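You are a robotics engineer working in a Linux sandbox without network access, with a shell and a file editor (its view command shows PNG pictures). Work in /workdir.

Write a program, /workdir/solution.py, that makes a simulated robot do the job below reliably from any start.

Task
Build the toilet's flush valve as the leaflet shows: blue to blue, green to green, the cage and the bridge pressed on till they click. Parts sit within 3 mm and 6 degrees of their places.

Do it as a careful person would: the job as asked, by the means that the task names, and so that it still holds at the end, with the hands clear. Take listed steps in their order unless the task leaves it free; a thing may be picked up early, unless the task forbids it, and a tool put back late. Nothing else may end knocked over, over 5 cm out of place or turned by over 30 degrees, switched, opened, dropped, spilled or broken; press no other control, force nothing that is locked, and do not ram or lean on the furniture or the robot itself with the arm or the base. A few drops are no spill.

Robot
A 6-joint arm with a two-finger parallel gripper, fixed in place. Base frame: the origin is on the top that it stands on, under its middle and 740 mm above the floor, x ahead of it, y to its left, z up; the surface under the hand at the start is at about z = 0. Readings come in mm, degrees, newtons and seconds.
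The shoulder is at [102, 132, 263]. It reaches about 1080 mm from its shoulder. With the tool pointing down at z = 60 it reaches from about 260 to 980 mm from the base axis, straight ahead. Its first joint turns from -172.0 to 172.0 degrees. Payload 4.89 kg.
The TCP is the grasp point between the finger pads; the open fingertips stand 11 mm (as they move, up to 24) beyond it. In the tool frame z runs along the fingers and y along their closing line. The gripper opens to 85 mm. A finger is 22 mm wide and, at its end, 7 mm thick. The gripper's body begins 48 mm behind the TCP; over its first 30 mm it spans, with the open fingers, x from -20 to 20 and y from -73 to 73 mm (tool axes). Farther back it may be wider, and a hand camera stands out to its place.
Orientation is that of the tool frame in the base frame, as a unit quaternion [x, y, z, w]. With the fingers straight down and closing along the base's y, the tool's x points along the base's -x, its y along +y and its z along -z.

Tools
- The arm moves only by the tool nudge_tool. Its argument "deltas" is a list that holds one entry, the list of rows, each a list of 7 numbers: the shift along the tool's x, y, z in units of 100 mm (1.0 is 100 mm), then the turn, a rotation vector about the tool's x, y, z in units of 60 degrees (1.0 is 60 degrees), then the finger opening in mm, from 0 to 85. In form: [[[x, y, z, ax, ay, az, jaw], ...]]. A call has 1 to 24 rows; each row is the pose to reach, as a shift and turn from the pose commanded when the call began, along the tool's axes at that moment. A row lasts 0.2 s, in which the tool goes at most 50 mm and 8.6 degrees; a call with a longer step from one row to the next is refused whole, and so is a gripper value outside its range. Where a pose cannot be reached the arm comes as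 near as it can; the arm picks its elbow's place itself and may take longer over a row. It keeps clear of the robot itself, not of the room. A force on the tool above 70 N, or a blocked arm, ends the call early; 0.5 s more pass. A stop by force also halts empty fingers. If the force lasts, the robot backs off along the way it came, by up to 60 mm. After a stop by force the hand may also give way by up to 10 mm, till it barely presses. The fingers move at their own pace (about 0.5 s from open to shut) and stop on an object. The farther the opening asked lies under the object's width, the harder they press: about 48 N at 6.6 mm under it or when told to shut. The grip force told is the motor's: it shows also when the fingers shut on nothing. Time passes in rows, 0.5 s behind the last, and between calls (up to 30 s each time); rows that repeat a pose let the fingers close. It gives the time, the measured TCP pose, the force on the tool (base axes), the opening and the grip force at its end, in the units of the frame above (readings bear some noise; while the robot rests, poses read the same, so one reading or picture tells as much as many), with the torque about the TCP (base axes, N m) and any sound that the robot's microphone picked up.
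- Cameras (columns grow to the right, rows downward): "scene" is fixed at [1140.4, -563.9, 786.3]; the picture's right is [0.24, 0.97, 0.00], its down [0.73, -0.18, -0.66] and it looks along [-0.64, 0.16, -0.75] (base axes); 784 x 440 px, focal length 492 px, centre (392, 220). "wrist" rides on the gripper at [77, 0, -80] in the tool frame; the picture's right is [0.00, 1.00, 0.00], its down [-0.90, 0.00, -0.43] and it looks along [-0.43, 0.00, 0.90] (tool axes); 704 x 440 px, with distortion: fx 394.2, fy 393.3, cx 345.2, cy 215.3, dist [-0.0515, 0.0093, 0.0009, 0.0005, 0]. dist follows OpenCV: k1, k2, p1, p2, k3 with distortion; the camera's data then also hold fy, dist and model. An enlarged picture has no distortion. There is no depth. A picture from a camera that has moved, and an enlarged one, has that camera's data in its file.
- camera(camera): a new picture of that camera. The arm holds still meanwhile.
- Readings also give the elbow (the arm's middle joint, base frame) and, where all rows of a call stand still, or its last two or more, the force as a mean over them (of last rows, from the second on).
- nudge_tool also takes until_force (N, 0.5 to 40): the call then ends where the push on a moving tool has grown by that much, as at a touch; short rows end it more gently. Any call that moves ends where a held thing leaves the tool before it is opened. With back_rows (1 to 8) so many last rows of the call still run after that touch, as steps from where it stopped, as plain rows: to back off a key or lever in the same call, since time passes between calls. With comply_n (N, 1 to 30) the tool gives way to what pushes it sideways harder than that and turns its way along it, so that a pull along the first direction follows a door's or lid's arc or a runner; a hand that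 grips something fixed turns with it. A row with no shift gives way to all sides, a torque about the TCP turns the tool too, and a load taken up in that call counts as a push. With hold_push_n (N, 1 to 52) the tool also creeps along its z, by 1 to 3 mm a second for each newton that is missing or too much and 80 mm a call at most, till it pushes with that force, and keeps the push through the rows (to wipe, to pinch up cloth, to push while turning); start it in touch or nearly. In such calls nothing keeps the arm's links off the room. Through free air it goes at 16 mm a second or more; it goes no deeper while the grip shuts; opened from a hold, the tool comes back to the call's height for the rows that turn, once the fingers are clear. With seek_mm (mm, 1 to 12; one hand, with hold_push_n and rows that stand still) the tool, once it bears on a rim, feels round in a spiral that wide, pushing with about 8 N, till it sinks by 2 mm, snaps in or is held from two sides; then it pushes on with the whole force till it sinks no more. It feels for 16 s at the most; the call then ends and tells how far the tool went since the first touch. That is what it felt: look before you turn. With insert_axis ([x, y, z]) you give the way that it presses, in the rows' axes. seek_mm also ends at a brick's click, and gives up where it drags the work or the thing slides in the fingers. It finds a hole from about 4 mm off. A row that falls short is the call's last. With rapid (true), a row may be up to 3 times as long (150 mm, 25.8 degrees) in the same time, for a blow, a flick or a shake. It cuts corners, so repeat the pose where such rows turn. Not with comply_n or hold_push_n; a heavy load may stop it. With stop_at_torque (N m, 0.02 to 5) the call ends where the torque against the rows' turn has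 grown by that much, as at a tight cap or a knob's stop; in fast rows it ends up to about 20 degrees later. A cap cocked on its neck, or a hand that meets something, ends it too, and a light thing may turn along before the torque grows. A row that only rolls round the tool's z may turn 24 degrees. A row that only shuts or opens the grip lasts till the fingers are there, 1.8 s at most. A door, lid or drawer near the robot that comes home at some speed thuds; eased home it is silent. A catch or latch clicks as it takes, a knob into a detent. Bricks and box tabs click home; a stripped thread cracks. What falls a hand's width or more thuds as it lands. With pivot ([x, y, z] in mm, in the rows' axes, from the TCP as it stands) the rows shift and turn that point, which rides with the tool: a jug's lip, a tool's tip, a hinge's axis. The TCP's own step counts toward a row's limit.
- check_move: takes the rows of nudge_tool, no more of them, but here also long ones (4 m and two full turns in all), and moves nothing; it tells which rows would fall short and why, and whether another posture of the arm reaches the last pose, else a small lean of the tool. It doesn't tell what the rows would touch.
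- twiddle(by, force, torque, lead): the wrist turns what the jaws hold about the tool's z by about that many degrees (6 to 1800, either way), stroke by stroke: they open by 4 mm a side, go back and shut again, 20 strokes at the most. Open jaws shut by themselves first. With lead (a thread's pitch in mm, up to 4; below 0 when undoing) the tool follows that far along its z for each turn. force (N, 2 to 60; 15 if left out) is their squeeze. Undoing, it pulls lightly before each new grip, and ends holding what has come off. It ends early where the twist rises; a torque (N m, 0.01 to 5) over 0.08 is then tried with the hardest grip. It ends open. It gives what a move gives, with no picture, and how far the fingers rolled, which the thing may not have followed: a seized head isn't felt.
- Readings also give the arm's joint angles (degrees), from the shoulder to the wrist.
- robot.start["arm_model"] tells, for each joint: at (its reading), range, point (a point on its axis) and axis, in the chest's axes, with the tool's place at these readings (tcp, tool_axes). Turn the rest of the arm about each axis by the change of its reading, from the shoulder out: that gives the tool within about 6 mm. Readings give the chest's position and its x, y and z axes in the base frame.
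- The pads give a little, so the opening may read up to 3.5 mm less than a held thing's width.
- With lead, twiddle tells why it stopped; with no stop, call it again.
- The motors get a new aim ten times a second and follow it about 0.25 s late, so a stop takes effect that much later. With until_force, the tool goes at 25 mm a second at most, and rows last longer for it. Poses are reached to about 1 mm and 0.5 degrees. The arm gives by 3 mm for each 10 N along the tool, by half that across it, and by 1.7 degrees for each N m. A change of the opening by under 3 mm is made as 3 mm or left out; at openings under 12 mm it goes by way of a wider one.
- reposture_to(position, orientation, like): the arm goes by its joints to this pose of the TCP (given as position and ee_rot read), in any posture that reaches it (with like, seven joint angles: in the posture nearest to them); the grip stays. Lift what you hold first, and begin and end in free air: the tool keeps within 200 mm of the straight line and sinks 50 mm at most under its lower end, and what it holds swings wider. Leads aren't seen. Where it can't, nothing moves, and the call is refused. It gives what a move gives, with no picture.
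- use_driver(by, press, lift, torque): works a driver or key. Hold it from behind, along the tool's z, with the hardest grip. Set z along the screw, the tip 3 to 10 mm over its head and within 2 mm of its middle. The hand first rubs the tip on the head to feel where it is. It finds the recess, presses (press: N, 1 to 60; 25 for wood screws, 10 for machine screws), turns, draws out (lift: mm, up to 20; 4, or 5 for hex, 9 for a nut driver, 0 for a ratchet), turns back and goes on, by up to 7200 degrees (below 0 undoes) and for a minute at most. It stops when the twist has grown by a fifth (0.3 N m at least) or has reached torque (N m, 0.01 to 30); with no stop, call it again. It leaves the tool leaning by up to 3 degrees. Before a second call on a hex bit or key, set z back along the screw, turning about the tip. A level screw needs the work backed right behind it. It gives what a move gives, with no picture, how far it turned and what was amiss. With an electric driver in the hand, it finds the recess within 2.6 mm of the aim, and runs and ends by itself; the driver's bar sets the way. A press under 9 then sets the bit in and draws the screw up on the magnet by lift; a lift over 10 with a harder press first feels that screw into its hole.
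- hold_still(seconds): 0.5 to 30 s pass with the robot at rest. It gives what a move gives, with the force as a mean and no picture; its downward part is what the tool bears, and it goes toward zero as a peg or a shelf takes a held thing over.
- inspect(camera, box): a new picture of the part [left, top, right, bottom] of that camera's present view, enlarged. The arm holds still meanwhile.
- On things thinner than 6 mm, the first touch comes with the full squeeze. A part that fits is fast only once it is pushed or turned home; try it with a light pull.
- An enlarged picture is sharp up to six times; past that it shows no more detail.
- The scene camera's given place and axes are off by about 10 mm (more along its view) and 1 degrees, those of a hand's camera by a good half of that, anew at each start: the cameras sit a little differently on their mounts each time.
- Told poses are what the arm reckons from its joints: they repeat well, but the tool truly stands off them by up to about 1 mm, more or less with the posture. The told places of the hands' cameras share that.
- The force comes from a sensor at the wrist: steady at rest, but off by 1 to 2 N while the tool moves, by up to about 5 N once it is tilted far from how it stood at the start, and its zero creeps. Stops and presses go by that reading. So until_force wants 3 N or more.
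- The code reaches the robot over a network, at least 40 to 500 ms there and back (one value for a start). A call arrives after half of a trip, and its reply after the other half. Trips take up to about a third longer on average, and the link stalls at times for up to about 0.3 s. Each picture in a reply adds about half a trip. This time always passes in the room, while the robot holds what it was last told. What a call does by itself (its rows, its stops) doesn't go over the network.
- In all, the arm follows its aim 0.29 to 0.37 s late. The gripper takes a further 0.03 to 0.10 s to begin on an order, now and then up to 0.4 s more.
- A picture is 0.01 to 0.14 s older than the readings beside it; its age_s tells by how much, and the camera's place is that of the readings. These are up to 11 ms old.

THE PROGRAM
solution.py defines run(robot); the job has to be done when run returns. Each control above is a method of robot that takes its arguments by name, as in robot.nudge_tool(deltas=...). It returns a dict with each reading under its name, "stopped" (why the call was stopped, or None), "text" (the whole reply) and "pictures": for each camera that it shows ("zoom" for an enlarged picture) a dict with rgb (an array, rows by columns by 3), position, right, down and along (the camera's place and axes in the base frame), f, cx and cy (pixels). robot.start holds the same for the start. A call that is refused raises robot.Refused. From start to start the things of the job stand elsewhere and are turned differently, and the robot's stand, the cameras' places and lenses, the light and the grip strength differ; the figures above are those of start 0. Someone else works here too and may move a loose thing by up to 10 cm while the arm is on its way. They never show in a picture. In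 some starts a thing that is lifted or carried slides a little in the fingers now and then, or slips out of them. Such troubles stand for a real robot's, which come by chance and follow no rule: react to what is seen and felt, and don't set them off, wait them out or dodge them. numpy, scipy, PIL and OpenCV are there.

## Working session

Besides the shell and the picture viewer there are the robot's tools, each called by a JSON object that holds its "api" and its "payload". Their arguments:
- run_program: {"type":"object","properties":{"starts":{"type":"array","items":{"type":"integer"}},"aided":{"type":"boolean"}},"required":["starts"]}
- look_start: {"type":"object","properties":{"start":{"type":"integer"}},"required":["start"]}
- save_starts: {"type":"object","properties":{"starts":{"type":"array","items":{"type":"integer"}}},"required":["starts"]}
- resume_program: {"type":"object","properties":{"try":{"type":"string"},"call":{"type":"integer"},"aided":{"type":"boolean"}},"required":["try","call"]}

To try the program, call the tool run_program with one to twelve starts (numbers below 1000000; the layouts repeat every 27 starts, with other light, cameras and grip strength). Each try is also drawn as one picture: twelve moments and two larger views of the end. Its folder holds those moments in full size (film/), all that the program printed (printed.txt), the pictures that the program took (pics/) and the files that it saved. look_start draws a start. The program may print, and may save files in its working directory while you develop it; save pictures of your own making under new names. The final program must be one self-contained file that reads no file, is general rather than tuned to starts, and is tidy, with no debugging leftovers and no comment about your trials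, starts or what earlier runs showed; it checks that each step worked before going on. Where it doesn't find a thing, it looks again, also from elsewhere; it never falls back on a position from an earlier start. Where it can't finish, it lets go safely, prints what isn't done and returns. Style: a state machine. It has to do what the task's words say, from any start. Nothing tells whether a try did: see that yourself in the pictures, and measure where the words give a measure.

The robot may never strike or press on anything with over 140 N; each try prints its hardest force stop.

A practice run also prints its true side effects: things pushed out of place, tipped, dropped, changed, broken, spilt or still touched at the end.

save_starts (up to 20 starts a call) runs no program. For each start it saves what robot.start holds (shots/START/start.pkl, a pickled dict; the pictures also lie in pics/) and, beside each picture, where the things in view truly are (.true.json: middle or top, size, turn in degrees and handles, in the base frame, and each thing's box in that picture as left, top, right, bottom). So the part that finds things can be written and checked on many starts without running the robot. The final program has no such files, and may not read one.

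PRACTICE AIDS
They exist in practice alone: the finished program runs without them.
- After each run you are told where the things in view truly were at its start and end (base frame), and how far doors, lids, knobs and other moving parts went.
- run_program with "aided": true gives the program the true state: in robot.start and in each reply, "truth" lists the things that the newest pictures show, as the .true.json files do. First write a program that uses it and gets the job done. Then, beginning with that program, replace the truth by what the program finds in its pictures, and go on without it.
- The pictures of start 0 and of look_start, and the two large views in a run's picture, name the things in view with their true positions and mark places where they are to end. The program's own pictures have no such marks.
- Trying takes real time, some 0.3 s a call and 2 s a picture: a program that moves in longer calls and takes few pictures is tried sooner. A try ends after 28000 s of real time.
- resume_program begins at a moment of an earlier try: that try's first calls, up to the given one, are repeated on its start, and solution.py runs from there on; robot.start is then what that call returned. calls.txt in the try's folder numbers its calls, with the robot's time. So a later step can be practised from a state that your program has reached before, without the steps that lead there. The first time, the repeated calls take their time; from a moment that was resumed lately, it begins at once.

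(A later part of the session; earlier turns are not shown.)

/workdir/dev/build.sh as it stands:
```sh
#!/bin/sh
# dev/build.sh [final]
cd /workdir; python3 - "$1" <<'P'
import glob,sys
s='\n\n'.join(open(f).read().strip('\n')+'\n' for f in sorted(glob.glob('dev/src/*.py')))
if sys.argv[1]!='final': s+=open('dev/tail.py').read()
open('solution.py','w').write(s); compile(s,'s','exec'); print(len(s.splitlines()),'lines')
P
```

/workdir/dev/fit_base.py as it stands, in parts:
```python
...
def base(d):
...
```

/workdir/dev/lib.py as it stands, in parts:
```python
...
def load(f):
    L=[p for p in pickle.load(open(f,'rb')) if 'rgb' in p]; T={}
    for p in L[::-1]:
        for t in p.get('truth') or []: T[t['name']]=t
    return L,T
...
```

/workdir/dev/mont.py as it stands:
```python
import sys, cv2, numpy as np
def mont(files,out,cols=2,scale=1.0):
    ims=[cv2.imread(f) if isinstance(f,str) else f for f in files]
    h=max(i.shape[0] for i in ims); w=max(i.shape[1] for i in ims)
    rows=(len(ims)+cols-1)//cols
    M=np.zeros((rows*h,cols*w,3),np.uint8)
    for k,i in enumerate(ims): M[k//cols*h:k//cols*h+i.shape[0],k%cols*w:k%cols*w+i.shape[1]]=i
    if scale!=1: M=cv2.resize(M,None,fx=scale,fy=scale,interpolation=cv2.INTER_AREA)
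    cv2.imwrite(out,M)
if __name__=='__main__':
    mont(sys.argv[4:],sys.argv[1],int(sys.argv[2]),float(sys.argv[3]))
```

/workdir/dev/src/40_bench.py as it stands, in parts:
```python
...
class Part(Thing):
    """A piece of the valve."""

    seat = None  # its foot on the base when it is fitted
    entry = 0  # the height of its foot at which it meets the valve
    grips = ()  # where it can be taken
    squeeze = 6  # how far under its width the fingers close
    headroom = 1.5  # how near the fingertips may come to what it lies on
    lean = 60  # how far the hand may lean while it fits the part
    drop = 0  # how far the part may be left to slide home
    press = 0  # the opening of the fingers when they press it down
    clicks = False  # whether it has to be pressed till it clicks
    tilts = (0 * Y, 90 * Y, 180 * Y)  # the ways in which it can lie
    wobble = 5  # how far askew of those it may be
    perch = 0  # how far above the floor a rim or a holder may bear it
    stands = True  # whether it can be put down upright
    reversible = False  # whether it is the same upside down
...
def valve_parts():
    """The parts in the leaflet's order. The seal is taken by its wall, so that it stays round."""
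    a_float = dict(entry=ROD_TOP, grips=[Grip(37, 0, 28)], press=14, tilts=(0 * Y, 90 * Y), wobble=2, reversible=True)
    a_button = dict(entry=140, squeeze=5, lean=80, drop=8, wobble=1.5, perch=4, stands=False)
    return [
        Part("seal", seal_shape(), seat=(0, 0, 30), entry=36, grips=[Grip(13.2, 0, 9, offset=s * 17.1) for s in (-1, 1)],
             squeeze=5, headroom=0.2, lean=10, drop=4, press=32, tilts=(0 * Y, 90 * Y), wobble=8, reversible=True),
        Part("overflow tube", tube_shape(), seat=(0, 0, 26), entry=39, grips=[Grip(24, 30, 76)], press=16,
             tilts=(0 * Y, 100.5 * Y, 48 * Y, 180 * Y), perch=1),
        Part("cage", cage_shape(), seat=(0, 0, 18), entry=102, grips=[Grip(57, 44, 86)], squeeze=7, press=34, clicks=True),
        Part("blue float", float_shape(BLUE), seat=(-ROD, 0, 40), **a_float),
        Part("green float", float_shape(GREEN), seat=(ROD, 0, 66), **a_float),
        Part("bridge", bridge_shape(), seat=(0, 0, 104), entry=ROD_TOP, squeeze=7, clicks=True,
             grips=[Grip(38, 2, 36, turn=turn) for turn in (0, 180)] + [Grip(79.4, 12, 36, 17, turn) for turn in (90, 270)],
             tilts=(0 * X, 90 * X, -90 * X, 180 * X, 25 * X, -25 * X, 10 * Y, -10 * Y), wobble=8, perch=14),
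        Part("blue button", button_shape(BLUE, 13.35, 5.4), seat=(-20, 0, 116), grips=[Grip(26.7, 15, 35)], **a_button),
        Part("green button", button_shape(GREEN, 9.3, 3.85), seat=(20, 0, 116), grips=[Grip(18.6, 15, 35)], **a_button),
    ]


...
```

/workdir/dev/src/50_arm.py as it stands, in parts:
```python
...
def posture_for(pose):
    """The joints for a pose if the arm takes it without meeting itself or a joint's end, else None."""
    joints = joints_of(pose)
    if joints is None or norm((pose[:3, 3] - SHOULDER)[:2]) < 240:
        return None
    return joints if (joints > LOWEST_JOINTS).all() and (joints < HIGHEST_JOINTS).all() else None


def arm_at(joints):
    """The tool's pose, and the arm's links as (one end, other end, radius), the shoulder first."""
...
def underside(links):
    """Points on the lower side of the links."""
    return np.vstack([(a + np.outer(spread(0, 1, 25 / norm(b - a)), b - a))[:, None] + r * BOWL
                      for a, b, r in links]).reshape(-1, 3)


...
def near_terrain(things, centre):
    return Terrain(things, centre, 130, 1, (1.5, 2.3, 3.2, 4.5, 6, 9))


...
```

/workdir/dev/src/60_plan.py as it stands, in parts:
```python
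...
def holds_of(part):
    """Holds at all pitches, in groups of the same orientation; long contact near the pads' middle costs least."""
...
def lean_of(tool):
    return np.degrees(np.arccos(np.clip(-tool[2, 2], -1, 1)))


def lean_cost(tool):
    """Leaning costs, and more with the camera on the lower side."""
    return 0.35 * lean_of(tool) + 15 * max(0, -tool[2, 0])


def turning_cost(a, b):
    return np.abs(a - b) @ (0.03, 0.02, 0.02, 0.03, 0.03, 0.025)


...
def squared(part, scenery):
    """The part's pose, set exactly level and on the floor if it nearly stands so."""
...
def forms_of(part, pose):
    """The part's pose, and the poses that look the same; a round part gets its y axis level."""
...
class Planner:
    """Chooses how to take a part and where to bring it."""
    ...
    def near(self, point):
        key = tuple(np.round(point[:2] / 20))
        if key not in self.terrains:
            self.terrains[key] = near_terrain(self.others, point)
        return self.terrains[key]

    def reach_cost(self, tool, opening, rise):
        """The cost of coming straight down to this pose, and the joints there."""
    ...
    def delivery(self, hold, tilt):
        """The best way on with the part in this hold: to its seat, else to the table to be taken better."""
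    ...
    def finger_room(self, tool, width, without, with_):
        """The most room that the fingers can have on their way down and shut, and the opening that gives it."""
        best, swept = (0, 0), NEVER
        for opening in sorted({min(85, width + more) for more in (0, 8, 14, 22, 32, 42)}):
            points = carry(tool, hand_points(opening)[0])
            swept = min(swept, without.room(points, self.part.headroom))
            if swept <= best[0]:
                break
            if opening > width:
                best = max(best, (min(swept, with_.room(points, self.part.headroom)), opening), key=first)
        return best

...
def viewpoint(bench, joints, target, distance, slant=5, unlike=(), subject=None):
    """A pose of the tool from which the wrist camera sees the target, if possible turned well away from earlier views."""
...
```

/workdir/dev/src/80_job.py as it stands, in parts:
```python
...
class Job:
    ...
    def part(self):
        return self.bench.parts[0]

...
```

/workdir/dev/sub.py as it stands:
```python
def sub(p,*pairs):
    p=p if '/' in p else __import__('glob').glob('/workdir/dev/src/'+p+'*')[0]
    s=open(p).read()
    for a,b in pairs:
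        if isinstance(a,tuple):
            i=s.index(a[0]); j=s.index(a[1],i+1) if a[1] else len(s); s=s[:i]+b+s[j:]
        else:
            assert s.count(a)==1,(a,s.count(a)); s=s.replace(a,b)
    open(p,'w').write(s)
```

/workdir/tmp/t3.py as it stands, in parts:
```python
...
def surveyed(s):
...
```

```bash
cd /workdir; cat dev/src/70_hand.py dev/src/80_job.py; cat dev/tail.py
```

```text
# ---------------------------------------------------------------- moving

def between(start, goal, stride):
    """Poses along the straight way to the goal, a row apart."""
    way = inverse(start) @ goal
    count = int(length_in_rows(way, stride)) + 1
    return [start @ frame(way[:3, 3] * k / count, turn_of(way) * k / count) for k in range(1, count + 1)]


class Hand:
    """The robot's moves, and what it last reported."""

    def __init__(self, robot):
        self.robot, self.opening, self.clicked = robot, 85, False
        self.note(robot.start)

    def note(self, reply):
        self.clicked |= "snap" in str(reply.get("heard"))
        if "position" in reply:
            self.pose = frame(reply["position"], Rotation.from_quat(reply["ee_rot"]).as_rotvec(degrees=True))
            self.joints = np.delete(reply["joint angles"], 2)
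            self.width, self.gripping = reply["grip_width"], reply["grip_force"] > 2
        return reply

    def picture(self):
        """An undistorted picture of the wrist camera, whose place also tells the tool's pose most exactly."""
        picture = self.note(self.robot.inspect(camera="wrist", box=[0, 0, 704, 440]))["pictures"]["zoom"]
        self.pose = pose_of(picture) @ inverse(CAMERA)
        return picture

    def scene(self):
        return self.note(self.robot.camera(camera="scene"))["pictures"]["scene"]

    def rows(self, poses, **options):
        """One call through these poses; tells whether it ran to its end."""
        ways = [inverse(self.pose) @ pose for pose in poses]
        rows = [np.r_[way[:3, 3] / 100, turn_of(way) / 60, self.opening].tolist() for way in ways]
        return not self.note(self.robot.nudge_tool(deltas=[rows], **options))["stopped"]

    def follow(self, poses, **options):
        """Goes through the poses; tells whether it came to the last one."""
        while poses:
            lead = between(self.pose, poses[0], STRIDE + 4)[:-1]
            chunk, poses = (lead + poses)[:20], (lead + poses)[20:]
            if not self.rows(chunk + chunk[-1:], **options) or norm(self.pose[:3, 3] - chunk[-1][:3, 3]) > 20:
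                return False
        return True

    def rise(self, by, stride=15):
        return self.follow([arm_at(joints)[0] for joints in ascent(self.pose, by, stride)[1:]])

    def grip(self, opening):
        self.opening = opening
        self.rows([self.pose] * 3)

    def push(self, force):
        self.rows([self.pose] * 7, hold_push_n=force)

    def seek(self):
        """Feels round on a rim for the way down."""
        self.rows([self.pose] * 3, hold_push_n=8, seek_mm=4, insert_axis=(-self.pose[2, :3]).tolist())

    def unfold(self):
        """Goes by the joints to a posture high above the table, clear of the robot's own mast."""
        joints = drawn_in(self.joints[0], self.joints[5])
        pose = arm_at(joints)[0]
        self.note(self.robot.reposture_to(position=pose[:3, 3].tolist(), like=np.insert(joints, 2, 0).tolist(),
                                          orientation=Rotation.from_matrix(pose[:3, :3]).as_quat().tolist()))
# ---------------------------------------------------------------- the job

VISITS = dict(decide=50, search=30, align=24, scan=4)  # how often a state may come up for one part, if not 8 times
LIGHT, FIRM, PUSHES = 7, 12, (26, 38, 50)  # newtons: a touch, a part sliding home, and a click


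class Job:
    """A state machine: each state is a method that returns the next state, or None at the end."""

    def __init__(self, robot):
        self.hand, self.bench, self.visits = Hand(robot), Bench(), Counter()
        self.grasping, self.move = Move(), Move()  # the last grasp, and the grasp or delivery under way
        self.hold, self.tilt, self.on_valve = None, 0, False
        self.failures, self.leads, self.unclicked = [], [], []

    def run(self):
        state = self.survey
        while state:
            self.visits[state.__name__] += 1
            if self.visits[state.__name__] > VISITS.get(state.__name__, 8):
                state = self.give_up
            try:
                state = state()
            except self.hand.robot.Refused:
                state = None if state == self.give_up else self.recover
            if state and self.hold and not self.hand.gripping:
                state = self.slipped
        undone = [f"the {part.name} is not fitted" for part in self.bench.parts]
        undone += [f"the {part.name} did not click" for part in self.unclicked]
        print("Not done: " + "; ".join(undone) if undone else "The valve is built.")

    # ---- states

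    def survey(self):
        """Finds the large things with the scene camera, moving the arm aside if it hides some."""
        self.bench = bench = Bench()
        bench.sketch(bench.add(self.hand.scene(), bench.scene_camera))
        if posture_for(self.hand.pose) is None or self.hand.joints[0] < -100:
            self.hand.unfold()
        wanted = [bench.base] if self.visits["survey"] > 2 else [bench.base, bench.leaflet, *bench.trays]
        if placed(*wanted) == wanted:
            return self.calibrate
        self.step_aside(self.visits["survey"])
        return self.survey

    def calibrate(self):
        views = []
        for _ in range(3):
            if not self.travel(viewpoint(self.bench, self.hand.joints, self.bench.base.middle, 300, unlike=views)):
                return self.recover
            views.append(self.picture())
        return self.take_stock if self.bench.calibrate(views) else self.survey

    def take_stock(self):
        """Looks into the trays and finds the parts, the most striking ones first."""
        bench = self.bench
        for tray in placed(*bench.trays):
            if self.travel(viewpoint(bench, self.hand.joints, tray.middle, 340)):
                self.picture()
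        bench.settle()
        for part in sorted(bench.parts, key=lambda part: (GREY in part.shape.colours, -part.height)):
            bench.find(part, bench.views[-3:])
        return self.decide

    def decide(self):
        """Picks the next step from what is known."""
        if not self.bench.settled:
            return self.survey
        if not self.bench.parts:
            return self.finish
        if self.bench.base.pose is None:
            return self.search
        if self.hold or self.on_valve:
            return self.bring if self.hold else self.check
        if self.part.pose is None:
            return self.search
        self.move = self.planner().taking()
        if self.move.cost < NEVER:
            return self.approach
        self.leads = [self.part.middle]
        return self.search

    def search(self):
        """Looks with the wrist camera at the next place where the valve or the part may be."""
        sought = self.sought
        if not self.leads:
            return self.scan
        if self.travel(viewpoint(self.bench, self.hand.joints, self.leads.pop(0), 370, unlike=self.bench.views[-1:])):
            self.look(sought)
        if sought.pose is not None:
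            self.leads = []
        return self.decide

    def scan(self):
        """Gathers places to search: what the scene camera shows of the kind, and the surroundings of the trays."""
        bench, sought = self.bench, self.sought
        self.step_aside(self.visits["scan"])
        view = bench.add(self.hand.scene(), bench.scene_camera)
        spots = [carry(pose, sought.shape.middle) for _, pose in bench.candidates(sought, view)[:3]]
        spots += [thing.middle for thing in placed(bench.base, *bench.trays)]
        spots += view.patches(view.unexplained(bench.scenery), sought.shape)
        for spot in spots:
            if all(norm(spot - lead) > 110 for lead in self.leads):
                self.leads.append(spot)
        return self.search

    def approach(self):
        """Looks at the part from just above it, and amends the plan to what it sees."""
        part, expected = self.part, self.part.middle
        self.hand.opening = self.move.opening
        if not self.travel(self.lookout(part, 0.55, LOOSE_HEIGHT)):
            return self.recover
        self.look(part)
        if part.pose is None or self.bench.base.pose is None or norm(part.middle - expected) > 15:
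            self.leads = [expected] * (part.pose is None)
            return self.decide
        planner = self.planner()
        same = planner.taking([[self.move.hold]])
        self.move = same if same.cost < self.move.cost + 12 else planner.taking()
        return self.grasp if self.move.cost < NEVER else self.decide

    def grasp(self):
        hand, part, move = self.hand, self.part, self.move
        hand.opening = move.opening
        if self.come_down(move.tool, LOOSE_HEIGHT) < 2.5:
            hand.grip(move.hold.width - part.squeeze)
            if hand.gripping and abs(hand.width - move.hold.width) < 4:
                self.grasping, self.hold, self.tilt = move, move.hold, angle(part.pose[:3, 2], Z)
                part.set_down(None, len(self.bench.views))
                hand.clicked = False
                return self.decide if self.rise_to(LOOSE_HEIGHT, 9) else self.recover
            hand.grip(move.opening)
        return self.recover

    def bring(self):
        """Carries the part to its seat, or to a bare place where it can be taken better."""
        self.move = self.planner().delivery(self.hold, self.tilt)
        if self.move.cost == NEVER:
            self.failures += [self.grasping.tool] * 2
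            self.move = self.grasping
            return self.put_back
        lookout = self.lookout(self.bench.base, 0.35 * self.move.fitting, self.headway)
        return self.align if self.travel(lookout) else self.recover

    def align(self):
        """Looks at the held part and the valve together, until the part stands right over its place."""
        planned = self.move
        self.look(self.bench.base if planned.fitting else None)
        if self.bench.base.pose is None:
            self.leads = [planned.goal[:3, 3]]
            return self.decide
        self.move = self.planner().amended(planned, self.hold, self.tilt)
        if self.move.cost == NEVER or norm(self.move.goal[:3, 3] - planned.goal[:3, 3]) > 15:
            return self.decide
        way = inverse(self.hand.pose) @ self.gate
        if norm(way[:3, 3]) < 30 and norm(turn_of(way)) < 5 or not self.move.fitting:
            return self.insert
        return self.align if self.come_down(self.gate, self.headway) < 25 else self.recover

    def insert(self):
        hand, gate = self.hand, self.gate
        if not self.move.fitting:
            return self.release if self.come_down(raised(self.move.tool, -1), self.headway) < 6 else self.recover
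        hand.follow(between(hand.pose, gate, 5) + [gate] + between(gate, raised(self.move.tool, -1.5), 3.5), until_force=FIRM)
        return self.release if self.way_left < 3 else self.stuck

    def stuck(self):
        """The part has met something: it backs off for another look, and every other time feels for the way first."""
        hand = self.hand
        if self.visits["stuck"] % 2 == 0:
            hand.seek()
            hand.follow(between(hand.pose, raised(hand.pose, -self.way_left - 1.5), 3.5), until_force=FIRM)
            if self.way_left < 3:
                return self.release
            self.failures.append(self.move.tool)
        hand.rise(self.gate[2, 3] + 8 - hand.pose[2, 3], 8)
        return self.decide if self.visits["stuck"] % 4 == 0 else self.align

    def release(self):
        self.on_valve = self.move.fitting
        self.let_go(self.move.goal, self.move.opening)
        return self.press if self.on_valve and self.part.clicks and not self.hand.clicked else self.decide

    def put_back(self):
        """Sets the part down where it was taken from."""
        self.come_down(self.grasping.tool, LOOSE_HEIGHT)
        self.let_go(self.hand.pose @ inverse(self.hold.pose), self.grasping.opening)
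        return self.decide

    def check(self):
        """Looks whether the part sits on its seat."""
        bench, part = self.bench, self.part
        part.pose = bench.base.pose @ frame(part.seat)
        unlike = bench.views[-1:] * (self.visits["check"] > 1)
        if not self.travel(viewpoint(bench, self.hand.joints, part.middle, 220, -12, unlike, part)):
            return self.recover
        self.leads = [part.middle]
        view = self.look(bench.base)
        off = None if bench.base.pose is None else bench.on_valve(part, view)
        if off is None:
            self.on_valve = bench.base.pose is None or self.visits["check"] % 2 == 1
            return self.decide
        straight = norm(off[:2, 3]) < 3 and angle(off[:3, 2], Z) < 6
        pressed = self.visits["press"] >= 3
        if straight and abs(off[2, 3]) < 2.5 and (self.hand.clicked or pressed or not part.clicks):
            return self.tick_off
        self.on_valve = straight and not pressed and self.planner().pressing().cost < NEVER
        return self.press if self.on_valve else self.decide

    def press(self):
        """Pushes the part down from above: gently, or harder and harder until it clicks."""
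        hand, part = self.hand, self.part
        self.move = self.planner().pressing()
        if self.move.cost == NEVER:
            return self.decide
        hand.opening = part.press
        if self.come_down(raised(self.move.tool, -2), self.headway) < 6 and part.clicks:
            for force in PUSHES:
                if not hand.clicked:
                    hand.push(force)
        hand.rise(35)
        return self.decide

    def tick_off(self):
        if self.part.clicks and not self.hand.clicked:
            self.unclicked.append(self.part)
        self.bench.join(self.part)
        self.on_valve, self.failures, self.leads = False, [], []
        self.visits.clear()
        return self.decide

    def slipped(self):
        """The part has left the fingers: it is on the valve or somewhere below the hand."""
        place, base = carry(self.hand.pose @ inverse(self.hold.pose), self.part.shape.middle), self.bench.base
        self.on_valve = base.pose is not None and norm((place - base.middle)[:2]) < 90
        self.leads = [place * (1, 1, 0)]
        self.let_go(None, min(85, self.hold.width + LET_GO))
        return self.decide

    def recover(self):
        """After a move that failed, the hand goes up, and the pose that it aimed at is shunned if that happens again."""
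        if self.move.tool is not None:
            self.failures.append(self.move.tool)
        if not self.rise_to(SAFE_HEIGHT) or self.visits["recover"] % 4 == 0:
            self.hand.unfold()
        return self.decide

    def give_up(self):
        if self.hold:
            self.put_back()
        return self.finish()

    def finish(self):
        self.rise_to(SAFE_HEIGHT + 60)

    # ---- what the states share

    @property
    def part(self):
        return self.bench.parts[0]

    @property
    def sought(self):
        return self.bench.base if self.bench.base.pose is None else self.part

    @property
    def headway(self):
        """The height from which the hand comes down on the valve."""
        return self.bench.base.shape.skin[:, 2].max() + 20

    @property
    def gate(self):
        """The tool's pose with the part just above where it meets the valve."""
        return raised(self.move.goal, self.part.entry - self.part.seat[2] + 6) @ self.hold.pose

    @property
    def way_left(self):
        return self.hand.pose[2, 3] - self.move.tool[2, 3]

    def planner(self):
        return Planner(self.bench, self.part, self.hand.joints, self.failures[1:])

    def things_in_hand(self, tool):
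        things = [Thing(hand_shape(round(self.hold.width if self.hold else self.hand.opening)), tool)]
        return things + ([Thing(self.part.shape, tool @ inverse(self.hold.pose))] if self.hold else [])

    def points(self):
        """Points of the hand and its load, in the tool's frame."""
        return np.vstack([carry(thing.pose, thing.shape.skin[::3]) for thing in self.things_in_hand(np.eye(4))])

    def picture(self):
        view = self.bench.add(self.hand.picture(), self.bench.wrist_camera)
        view.hand = self.things_in_hand(self.hand.pose)
        return view

    def look(self, focus):
        """Takes a picture and brings up to date what is known of the hold and of the bench."""
        view = self.picture()
        if self.hold:
            self.hold = self.bench.between_fingers(self.hold, view)
            view.hand = self.things_in_hand(self.hand.pose)
        self.bench.review(view, focus, self.part if self.hold or self.on_valve else None)
        return view

    def above(self, tool, height):
        """The pose over this one at which hand and load are that high."""
        return arm_at(ascent(tool, height - carry(tool, self.points())[:, 2].min())[-1])[0]

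    def lookout(self, thing, enough, height):
        """A pose over the planned one, drawn back along the fingers if the camera needs that to see enough of the thing."""
        terrain, options = wide_terrain(self.bench.scenery), []
        for back in (0, 50, 100, 150):
            pose = self.move.tool @ frame(-back * Z)
            if back == 0 or posture_for(pose) is not None:
                pose = self.above(pose, height)
                if back == 0 or terrain.room(carry(pose, self.points())) > 16:
                    share = self.bench.foresee(thing, pose, self.things_in_hand(pose))
                    options.append((min(share, enough) - back / 2000, pose))
        return max(options, key=first)[1]

    def travel(self, goal):
        """Goes over all that is in the way, and high if something tall isn't found; tells whether it came there."""
        if goal is None:
            return False
        bench = self.bench
        heights = (310,) if bench.leaflet.pose is None or bench.base.pose is None else (0, SAFE_HEIGHT, 230, 310)
        return self.hand.follow(route(wide_terrain(bench.scenery), self.hand.pose, goal, self.points(), heights))

    def come_down(self, tool, height):
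        """Goes over the pose and feels its way down to it; how far from it the tool stays."""
        way = inverse(self.hand.pose) @ tool
        beside = norm((self.hand.pose - tool)[:2, 3]) > 20 or norm(turn_of(way)) > 12
        if not beside or self.travel(self.above(tool, height)):
            way = ascent(tool, self.hand.pose[2, 3] - tool[2, 3], 5)
            self.hand.follow([arm_at(joints)[0] for joints in way[-1:] + way[::-1]], until_force=LIGHT)
        return norm((self.hand.pose - tool)[:3, 3])

    def rise_to(self, height, stride=15):
        return self.hand.rise(height - carry(self.hand.pose, self.points())[:, 2].min(), stride)

    def let_go(self, pose, opening):
        self.hold = None
        self.part.set_down(pose, len(self.bench.views))
        self.hand.grip(opening)
        self.rise_to(self.headway if self.on_valve else LOOSE_HEIGHT)

    def step_aside(self, count):
        """Swings the arm out of the scene camera's way, to one side or the other."""
        x, y, _ = self.bench.views[0].told[:3, 3]
        pans = sorted(np.degrees(np.arctan2(y, x)) + np.array([-75, 55]), key=abs)
        self.travel(arm_at(drawn_in(pans[(count - 1) % 2], self.hand.joints[5]))[0])


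def run(robot):
    Job(robot).run()


# ---- dev wrapper
import pickle, time, traceback
class Tap:
    def __init__(s, robot):
        s.r, s.log, s.Refused, s.truth, s.t = robot, [], robot.Refused, {}, 0
        s.start = s.keep('start', {}, robot.start)
    def keep(s, name, kw, reply):
        reply = dict(reply); s.t = reply.get('time_s', s.t)
        for t in reply.get('truth') or []: s.truth[t['name']] = t
        pics = {k: dict(p, rgb=cv2.imencode('.png', np.ascontiguousarray(p['rgb']))[1]) for k, p in (reply.get('pictures') or {}).items() if name in ('inspect', 'camera')}
        s.log.append((name, kw, dict(reply, pictures=pics))); reply.pop('truth', None)
        if reply.get('stopped') or reply.get('heard'): TRACE.append(f"      #{len(s.log)-1} {str(reply.get('stopped'))[:90]} | {reply.get('heard')} F{reply.get('ft_force')}")
        return reply
    def __getattr__(s, name):
        def call(**kw):
            try: return s.keep(name, kw, getattr(s.r, name)(**kw))
            except s.Refused as e:
                s.log.append((name, kw, 'refused ' + str(e))); TRACE.append('      REFUSED ' + name + ' ' + str(e)[:200]); raise
        return call
TRACE, SNAPS = [], []
STATES = 'survey calibrate take_stock decide search scan approach grasp bring align insert stuck release put_back check press tick_off slipped recover give_up finish'.split()
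def traced(name, fn):
    def state(self):
        tap = self.hand.robot; c0 = time.process_time(); i = len(TRACE); TRACE.append(name)
        try: return fn(self)
        finally:
            b = self.bench; m = self.move; h = self.hand
            TRACE[i] = (f"{tap.t:6.1f} #{len(tap.log)-1} v{len(b.views)-1} {name} [{b.parts[0].name if b.parts else ''}] cpu{time.process_time()-c0:.0f} at {np.round(h.pose[:3,3],1).tolist()} w{h.width}"
                + (f" cost{m.cost:.0f} lean{lean_of(m.tool):.0f} open{m.opening} {'fit' if m.fitting else ''}" if m.tool is not None and name in ('decide','approach','bring','align') else ''))
            SNAPS.append(dict(state=name, call=len(tap.log)-1, view=len(b.views)-1, base=b.base.pose, parts={p.name: p.pose for p in b.parts}, cam=b.wrist_camera.pose, scam=b.scene_camera.pose, trays=[t.pose for t in b.trays], leaflet=b.leaflet.pose,
                hold=self.hold and self.hold.pose, tool=m.tool, goal=m.goal, hand=h.pose))
    state.__name__ = name
    return state
for _n in STATES: setattr(Job, _n, traced(_n, getattr(Job, _n)))
_on = Bench.on_valve
def _on_valve(self, part, view):
    off = _on(self, part, view); TRACE.append('      off ' + ('none' if off is None else f"{np.round(off[:3,3],1).tolist()} tilt{angle(off[:3,2],Z):.1f} r{self.rating(part,[view]):.2f} base{self.rating(self.base,[view]):.2f}")); return off
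Bench.on_valve = _on_valve
_bf = Bench.between_fingers
def _between(hold, view):
    new = _bf(hold, view); d = hold.pose @ inverse(new.pose); a = view.agreement(Thing(hold.part.shape, view.hand[0].pose @ inverse(new.pose)), [])
    TRACE.append(f"      held {np.round(d[:3,3],1).tolist()} {np.round(turn_of(d),1).tolist()} share{a[0]:.2f} mark{a[1]:.2f}"); return new
Bench.between_fingers = staticmethod(_between)
_tr = Bench.track
def _track(self, thing, view, share):
    old = thing.middle; _tr(self, thing, view, share)
    TRACE.append(f"      track {thing.name} share{share:.2f} " + ('LOST' if thing.pose is None else f"{np.round(thing.middle-old,1).tolist()} mark{view.agreement(thing,self.scenery)[1]:.2f}{' fresh' if thing.since==view.number else ''}"))
Bench.track = _track
def run(robot):
    tap = Tap(robot); job = Job(tap)
    try: job.run()
    except Exception as e:
        TRACE.append(traceback.format_exc()); print('CRASH', repr(e)[:200])
    finally:
        open('trace.txt', 'w').write('\n'.join(TRACE) + '\n'); pickle.dump((tap.log, SNAPS), open('log.pkl', 'wb'))
    return job
```

```bash
cd /workdir; cat tmp/t8.sh tmp/t8.py tmp/t9.py; cat dev/lib.py | head -80; ls runs
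```

```text
(python3 tmp/t8.py $1 0 1 2 3 4 6 > tmp/a.txt 2>&1 & python3 tmp/t8.py $1 8 10 11 13 16 18 > tmp/b.txt 2>&1; wait); cat tmp/a.txt tmp/b.txt
__name__='x'; exec(open('/workdir/tmp/t3.py').read())
N=int(sys.argv[1])
for s in map(int,sys.argv[2:]):
    poses=pickle.load(open(f'tmp/b{s}.pkl','rb')); b,T=surveyed(s)
    for p,x in zip(b.parts,poses): p.pose=x
    q=posture_for(viewpoint(b,np.array([0,0,100,100,90,0.]),b.base.middle,300)); line=f'{s:2}'
    for p in b.parts[:N]:
        if p.pose is None: line+='| none'; continue
        t0=time.time(); P=Planner(b,p,q); m=P.taking()
        if m.cost<NEVER:
            d=P.deliveries[m.hold]; line+=f"|{m.cost:3.0f} {lean_of(m.tool):2.0f}>{lean_of(d.tool):2.0f}{'' if d.fitting else 'P' if d.goal[2,2]>.5 else 'L'} h{m.hold.cost:.0f} {time.time()-t0:.0f}s"
            if N==1: line+=f" open{m.opening} tip{carry(m.hold.pose,tip_of(14)*Z)} short{(d.tool-d.goal@m.hold.pose)[2,3]:.1f}"
        else: line+=f'| NEVER {time.time()-t0:.0f}s'
        b.join(p)
    print(line,flush=True)
__name__='x'; exec(open('/workdir/tmp/t3.py').read())
def why(b,p,q=np.array([0,0,100,100,90,0.]),most=125):
    P=Planner(b,p,q); print(p.name,'r',round(norm(p.middle[:2]-(60,0))),'z',p.middle[2].round(1),'tilt',round(angle(p.pose[:3,2],Z)),'axis.out',round(p.pose[:3,2]@unit(p.middle-SHOULDER*X),2))
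    wo,wi=P.near(p.middle),near_terrain(P.others+[p],p.middle); R={}
    for form,holds in itertools.product(forms_of(p,squared(p,P.others)),holds_of(p)):
        t=form@holds[0].closing
        if lean_of(t)>=STEEPEST or abs(t[2,1])>=.6 or lean_of(holds[0].pose)>most: continue
        c=R.setdefault((int(round(lean_of(holds[0].pose))),int(round(lean_of(t)/8)*8)),Counter())
        for h in holds:
            t=form@h.closing; j=posture_for(t)
            if not h.fits: continue
            if j is None:
                k=joints_of(t); c['far' if k is None else 'lim%d'%np.argmax((k<LOWEST_JOINTS)|(k>HIGHEST_JOINTS))]+=1; continue
            room,o=P.finger_room(t,h.width,wo,wi)
            c['room' if not room else 'reach' if P.reach_cost(t,o,60)[0]==NEVER else 'deliv' if P.delivery(h,90).cost==NEVER else 'OK' if P.delivery(h,90).fitting else 'park']+=1
    print('  ',*[f'{k}{dict(c)}'.replace("'",'').replace(': ','') for k,c in sorted(R.items())][-22:])
for a in sys.argv[1:]:
    s,i=map(int,a.split(':')); b,T=surveyed(s); poses=pickle.load(open(f'tmp/b{s}.pkl','rb'))
    for p,x in zip(b.parts,poses): p.pose=x
    for p in b.parts[:i]: b.join(p)
    why(b,b.parts[0],most=20 if i==0 else 125)
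import sys,pickle,glob,time; sys.path.insert(0,'/workdir/dev')
for _f in sorted(glob.glob('/workdir/dev/src/*.py')): exec(compile(open(_f).read(),_f,'exec'))
from mont import mont
np.set_printoptions(precision=2,suppress=True,linewidth=200)
SETS=(0,1,2,3,4,6,8,10,11,13,16,18)
def load(f):
    L=[p for p in pickle.load(open(f,'rb')) if 'rgb' in p]; T={}
    for p in L[::-1]:
        for t in p.get('truth') or []: T[t['name']]=t
    return L,T
def draw(v,things,rgb,k=1,scenery=(),col=(0,0,255)):
    im=cv2.resize(rgb[:,:,::-1],None,fx=k,fy=k,interpolation=cv2.INTER_CUBIC)
    for t in things:
        P,_,_=v.outline(t,list(scenery))
        for p in v.pixels(carry(t.pose,P)): cv2.circle(im,tuple((((p+.5)*k-.5)*16).astype(int)),13,col,-1,cv2.LINE_AA,4)
    return im
def snap(v,t,mm=16):
    P,Tn,_=v.outline(t,[]); rel=inverse(v.pose)@t.pose; q=carry(rel,P); px=v.project(q); n=unit((v.project(carry(rel,P+.1*Tn))-px)[:,::-1]*(-1,1)); k=v.f/np.median(q[:,2])
    im=cv2.GaussianBlur(v.tone,(0,0),max(1,.4*k)); gx=cv2.Sobel(im,-1,1,0); gy=cv2.Sobel(im,-1,0,1); best=(-1,0,0); g=np.arange(-mm,mm+.1,.8)
    for dx in g:
        q=px[None]+np.stack([dx+0*g,g],1)[:,None]*k
        s=np.minimum(norm(sample(gx,q)*n[None,:,:1]+sample(gy,q)*n[None,:,1:]),.5).mean(1); j=s.argmax()
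        if s[j]>best[0]: best=(s[j],dx,g[j])
    return np.array([best[1],best[2],0])
def calibrated(s):
    L,T=load(f'/workdir/runs/008_start{s}/log.pkl'); cam,sc=Camera(),Camera(); V={p['name']:View(p,sc if 'scene' in p['name'] else cam,0,not p['name'].endswith('z')) for p in L}
    for p in L: V[p['name']].rgb=p['rgb']; V[p['name']].jaw=p['grip']
    cam.pose,sc.pose,B=pickle.load(open('/workdir/tmp/cal.pkl','rb'))[s]
    return V,T,Thing(base_shape(),B)
def ortho(v,pose,hx,hy,k,step=20):
    x,y=np.meshgrid(np.arange(-hx,hx,1/k),np.arange(hy,-hy,-1/k)); im=sample(v.rgb,v.pixels(carry(pose,np.dstack([x,y,0*x]))),cv2.INTER_CUBIC)[:,:,::-1].copy()
    for a in range(-300,301,step):
        for b in range(-300,301,step): cv2.circle(im,(int((a+hx)*k),int((hy-b)*k)),2 if a and b else 3,(0,0,255),-1)
    return im
def fitdims(model,x0,sig,spans,dsig=3.):
    """model(dict)->list of (view,Thing); outlines must keep their point count"""
    keys=list(x0); x=np.array([x0[k] for k in keys],float); xi=x.copy(); s=np.array([sig.get(k,dsig) for k in keys],float)
    for sp in spans:
        obs=[]
        for v,t in model(dict(zip(keys,x))):
            eye=carry(inverse(t.pose),v.pose[:3,3]); A,_=t.shape.outline(eye); P,Tn,_=v.outline(t,getattr(t,'scenery',[]))
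            if len(P)<5: obs.append(None); continue
            from scipy.spatial import cKDTree
            idx=cKDTree(A).query(P)[1]; W=carry(t.pose,P); px=v.pixels(W); n=unit((v.pixels(carry(t.pose,P+.1*Tn))-px)[:,::-1]*(-1,1)); mm=np.median(norm(W-v.pose[:3,3]))/v.f
            o,w=v.edges(px,n,max(.9,sp/mm)); obs.append((idx,px,n,o*mm,w/max(sp,mm,.5)**2,mm,len(A)))
        J=[]
        for i in range(len(x)):
            y=x.copy(); y[i]+=1e-3; col=[]
            for (v,t),o in zip(model(dict(zip(keys,y))),obs):
                if o is None: continue
                A,_=t.shape.outline(carry(inverse(t.pose),v.pose[:3,3]))
                col.append(((v.pixels(carry(t.pose,A[o[0]]))-o[1])*o[2]).sum(1)*o[5]/1e-3 if len(A)==o[6] else 0*o[3])
            J.append(np.concatenate(col))
        J=np.array(J).T; r=np.concatenate([o[3] for o in obs if o]); w=np.concatenate([o[4] for o in obs if o])
        x=x+np.linalg.solve(J.T@(J*w[:,None])+np.diag(1/s**2),J.T@(w*r)-(x-xi)/s**2)
    return dict(zip(keys,x))
def show(d): print({k:round(float(v),2) for k,v in d.items() if k[0]!='_'})
NAMES=dict(zip(['seal','overflow tube','cage','blue float','green float','bridge','blue button','green button','base'],['valve seal','overflow tube','valve cage','blue float','green float','button bridge','large flush button','small flush button','flush valve base']))
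class Run:
    """a logged try: .calls, .snaps, .views (numbered as in the trace; .rgb,.truth,.call,.snap,.tool)"""
    def __init__(s,name):
        d=glob.glob(f'/workdir/runs/*{name}')[0] if '/' not in name else name; s.dir=d
        s.calls,s.snaps=pickle.load(open(d+'/log.pkl','rb')); s.cam,s.scam=Camera(),Camera(); s.views=[]; T={}; w=85
        first_call=max([x['call'] for x in s.snaps if x['state']=='survey'])
        start=max(i for i,c in enumerate(s.calls) if c[0]=='camera' and i<=first_call)
        for i,(n,kw,r) in enumerate(s.calls):
            if isinstance(r,str): continue
            w=r.get('grip_width',w); T=dict(T,**{t['name']:t for t in r.get('truth') or []})
            if n in('inspect','camera') and i>=start:
                p=dict(list(r['pictures'].values())[0]); p['rgb']=cv2.imdecode(p['rgb'],1)
                v=View(p,s.cam if n=='inspect' else s.scam,len(s.views)); v.rgb,v.truth,v.call,v.pic=p['rgb'],T,i,p
                v.snap=next((x for x in s.snaps if x['call']>=i),s.snaps[-1])
                if n=='inspect': v.tool=v.told@inverse(CAMERA); v.hand=[Thing(hand_shape(round(w)),v.tool)]
                s.views.append(v)
        s.cam.pose,s.scam.pose=s.snaps[-1]['cam'],s.snaps[-1]['scam']
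    def bench(s,k,before=False):
        """the bench as known after (or before) view k"""
        x=s.views[k].snap
        if before: x=[y for y in s.snaps if y['call']<s.views[k].call][-1]
        b=Bench(); b.wrist_camera,b.scene_camera,b.views,b.settled=s.cam,s.scam,s.views[:k+1],True
002_start0
003_start0
004_start1
004_start13
004_start16
004_start6
005_start16
006_start8
008_start0
008_start1
008_start10
008_start11
008_start13
008_start16
008_start18
008_start2
008_start3
008_start4
008_start6
008_start8
009_start0
009_start7
010_start7
011_start6
012_start0
012_start7
013_start1
013_start7
014_start1
014_start4
014_start7
```

```bash
cd /workdir; cat > tmp/e.py <<'E'
exec(open('/workdir/dev/sub.py').read())
sub('40',("    squeeze = 6  # how far under its width the fingers close\n","    squeeze = 6  # how far under its width the fingers close\n    plays = (8, 14, 22, 32, 42)  # how far over its width they may be open before\n"),
 ("squeeze=5, headroom=0.2, lean=10, drop=4, press=32, tilts=(0 * Y, 90 * Y), wobble=8, reversible=True),","squeeze=5, plays=(8, 14), headroom=0.2, lean=10, drop=4, press=32, tilts=(0 * Y, 90 * Y), wobble=8,\n             reversible=True),"))
sub('60',("for more in (0, 8, 14, 22, 32, 42)}):","for more in (0, *self.part.plays)}):"))
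E
python3 tmp/e.py; time sh tmp/t8.sh 1; python3 tmp/t9.py 13:0
```

```text
 0| 71  6> 0 h20 3s open27.2 tip[  0.   -17.1    3.51] short3.0
 1| 61  0> 0 h25 2s open21.2 tip[ -0.   -17.1    5.51] short1.0
 2| 62  0> 0 h9 3s open27.2 tip[ 0.   17.1   2.51] short4.0
 3| 56  0> 0 h9 3s open27.2 tip[ 0.   17.1   2.51] short4.0
 4|102 12> 0 h37 5s open27.2 tip[ -0.   -17.1    5.51] short1.0
 6| 56  0> 0 h9 3s open27.2 tip[ 0.   17.1   2.51] short4.0
 8| 55  0> 0 h9 4s open27.2 tip[  0.   -17.1    2.51] short4.0
10| 80  6> 0 h20 3s open27.2 tip[ 0.   17.1   3.51] short3.0
11| 62  0> 0 h9 3s open27.2 tip[ 0.   17.1   2.51] short4.0
13|115 32>32P h20 7s open27.2 tip[-5.98 17.1   6.26] short0.0
16| 61  0> 0 h9 4s open27.2 tip[ 0.   17.1   2.51] short4.0
18| 82  6> 0 h20 4s open21.2 tip[  0.   -17.1    3.51] short3.0
seal r 360 z 8.3 tilt 0 axis.out 0.02
   (0, 0){room448, OK72, park34, reach76, lim542} (0, 8){room839, OK69, reach30, lim542} (0, 16){room186, OK5, reach5, lim2140, lim528} (8, 8){} (16, 16){}
real	0m51.816s
user	1m31.955s
sys	0m0.667s
```

```bash
cd /workdir; cat > tmp/t10.py <<'E'
__name__='x'; exec(open('/workdir/tmp/t3.py').read())
s=13; b,T=surveyed(s); poses=pickle.load(open(f'tmp/b{s}.pkl','rb'))
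for p,x in zip(b.parts,poses): p.pose=x
p=b.parts[0]; q=posture_for(viewpoint(b,np.array([0,0,100,100,90,0.]),b.base.middle,300)); P=Planner(b,p,q)
wo,wi=P.near(p.middle),near_terrain(P.others+[p],p.middle); R=[]
for form,holds in itertools.product(forms_of(p,squared(p,P.others)),holds_of(p)):
    for h in holds:
        t=form@h.closing; j=posture_for(t)
        if lean_of(h.pose)>1 or not h.fits or j is None: continue
        room,o=P.finger_room(t,h.width,wo,wi)
        if room:
            tool,links=arm_at(j)
            R.append((lean_cost(t)+h.cost+45/room+turning_cost(j,q)+P.reach_cost(t,o,60)[0],h.cost,room,turning_cost(j,q),P.reach_cost(t,o,60)[0],P.delivery(h,0).cost,P.wide.room(underside(links[:2])),*j))
R.sort()
for r in R[:8]: print(np.round(r))
print(b.base.middle,b.leaflet.middle,p.middle)
E
python3 tmp/t10.py
```

```text
[132.   5.   2.   4. 104.  56.   0. -77.  23. 146. 168.  90.   8.]
[133.   5.   2.   4. 104.  56.   0. -77.  22. 146. 169.  90.  -7.]
[134.   5.   2.   4. 104.  56.   0. -77.  22. 147. 169.  90. -22.]
[134.   5.   2.   5. 104.  56.   0. -83.  22. 147. 169.  90. -28.]
[134.   3.   2.   4. 107.  56.   0. -77.  23. 146. 168.  90.   8.]
[134.   3.   2.   4. 108.  56.   0. -77.  23. 146. 169.  90.  -7.]
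[134.   3.   2.   4. 107.  56.   0. -77.  23. 145. 168.  90.  23.]
[135.   3.   2.   4. 108.  56.   0. -77.  22. 147. 169.  90. -22.]
[ 427.67 -352.     63.  ] [451.22 -29.36 132.62] [ 250.03 -305.8     8.34]
```

{"api": "look_start", "payload": {"start": 13}}

```text
time_s: 0.0
position: [523.8, -184.3, 311.6]
ee_rot: [0.0, 1.0, 0.0, 0.0]
ft_force: [0.2, 0.0, 0.3]
torque: [0.0, 0.03, -0.01]
grip_width: 85.1
grip_force: 0.1
joint angles: [-37.3, 1.7, 0.0, 108.3, 109.9, 90.0, -37.3]
elbow: [73.9, -2.0, 688.0]
chest position: [-0.0, 0.1, 263.0]
chest axes: [[1.0, 0.0, 0.0], [0.0, 1.0, 0.0], [0.0, 0.0, 1.0]]
pictures: runs/015_start13/pics/000_scene.png, runs/015_start13/pics/000_wrist.png
```

View /workdir/runs/015_start13/pics/000_scene.png

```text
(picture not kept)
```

```bash
cd /workdir; grep -n "plays" dev/src/*.py; ls runs | tail -3
```

```text
dev/src/40_bench.py:52:    plays = (8, 14, 22, 32, 42)  # how far over its width they may be open before
dev/src/40_bench.py:85:             squeeze=5, plays=(8, 14), headroom=0.2, lean=10, drop=4, press=32, tilts=(0 * Y, 90 * Y), wobble=8,
dev/src/60_plan.py:232:        for opening in sorted({min(85, width + more) for more in (0, *self.part.plays)}):
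014_start4
014_start7
015_start13
```

```bash
cd /workdir; time sh tmp/t8.sh 8
```

```text
 0| 71  6> 0 h20 3s| 44 16>16 h3 2s| 18  0> 0 h0 1s| 32  0> 0 h8 3s| 24  0> 0 h0 1s| 38  7>16 h1 8s| 29  0> 0 h10 3s| 31  0> 0 h10 6s
 1| 61  0> 0 h25 3s| 21  0> 0 h0 1s|114  0>90P h4 21s| 32  0> 0 h8 2s| 24  0> 0 h0 1s| 17  1> 0 h0 2s| 30  4> 0 h10 1s| 30  0> 0 h10 3s
 2| 62  0> 0 h9 3s| 20  0> 0 h2 1s| 95 34>58 h4 19s| 35  0> 0 h8 3s| 24  0> 0 h0 1s| 31  8> 8 h1 6s| 27  0> 0 h10 4s| 29  0> 0 h10 4s
 3| 56  0> 0 h9 3s| 20  4> 0 h0 1s| 18  0> 0 h0 1s| 34  0> 0 h8 2s| 22  0> 0 h0 1s| 66 16>16 h3 21s| 32  0> 0 h10 5s| 29  0> 0 h10 5s
 4|102 12> 0 h37 5s| 35  8> 8 h1 1s|108  1>90P h6 19s| 32  0> 0 h8 3s| 26  0> 0 h0 1s| 21  1> 0 h0 3s| 28  0> 0 h10 4s| 30  0> 0 h10 4s
 6| 56  0> 0 h9 3s| 18  0> 0 h0 1s| 91 59>32 h5 17s| 30  0> 0 h8 2s| 23  0> 0 h0 1s|205 31>30L h10 29s| 28  0> 0 h10 3s| 28  0> 0 h10 5s
 8| 55  0> 0 h9 3s| 30  8> 8 h1 1s| 17  0> 0 h0 1s| 30  0> 0 h8 2s| 25  0> 0 h0 1s| 22  1> 0 h0 3s| 29  0> 0 h10 5s| 29  0> 0 h10 5s
10| 80  6> 0 h20 4s| 22  0> 0 h0 1s| 92 36>58 h4 19s| 34  0> 0 h8 3s| 25  0> 0 h0 1s| 22  2> 0 h0 3s| 30  0> 0 h10 4s| 31  0> 0 h10 6s
11| 62  0> 0 h9 3s| 19  0> 0 h0 1s|103 32>58 h4 20s| 32  0> 0 h8 3s| 23  0> 0 h0 1s| 94 21>45 h5 33s| 29  0> 0 h10 4s| 30  0> 0 h10 5s
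13|115 32>32P h20 7s| 94 45>45 h1 15s| 55 24>24 h4 7s| 33  0> 0 h8 3s| 25  0> 0 h0 1s| 27  1> 0 h3 4s|128 30>60L h11 12s| 30  0> 0 h10 5s
16| 61  0> 0 h9 3s| 21  0> 0 h0 1s| 97 33>58 h4 19s| 34  4> 0 h8 3s| 24  0> 0 h0 1s|112 32>58 h4 59s| 27  0> 0 h10 5s| 29  0> 0 h10 3s
18| 82  6> 0 h20 4s| 18  0> 0 h0 1s| 97 32>58 h4 18s| 30  0> 0 h8 2s| 24  0> 0 h0 1s| 24  8> 0 h0 4s| 39  8> 8 h12 7s| 29  0> 0 h10 5s
real	5m49.108s
user	10m9.062s
sys	0m1.151s
```

```bash
cd /workdir; sh dev/build.sh
```

```text
1820 lines
```

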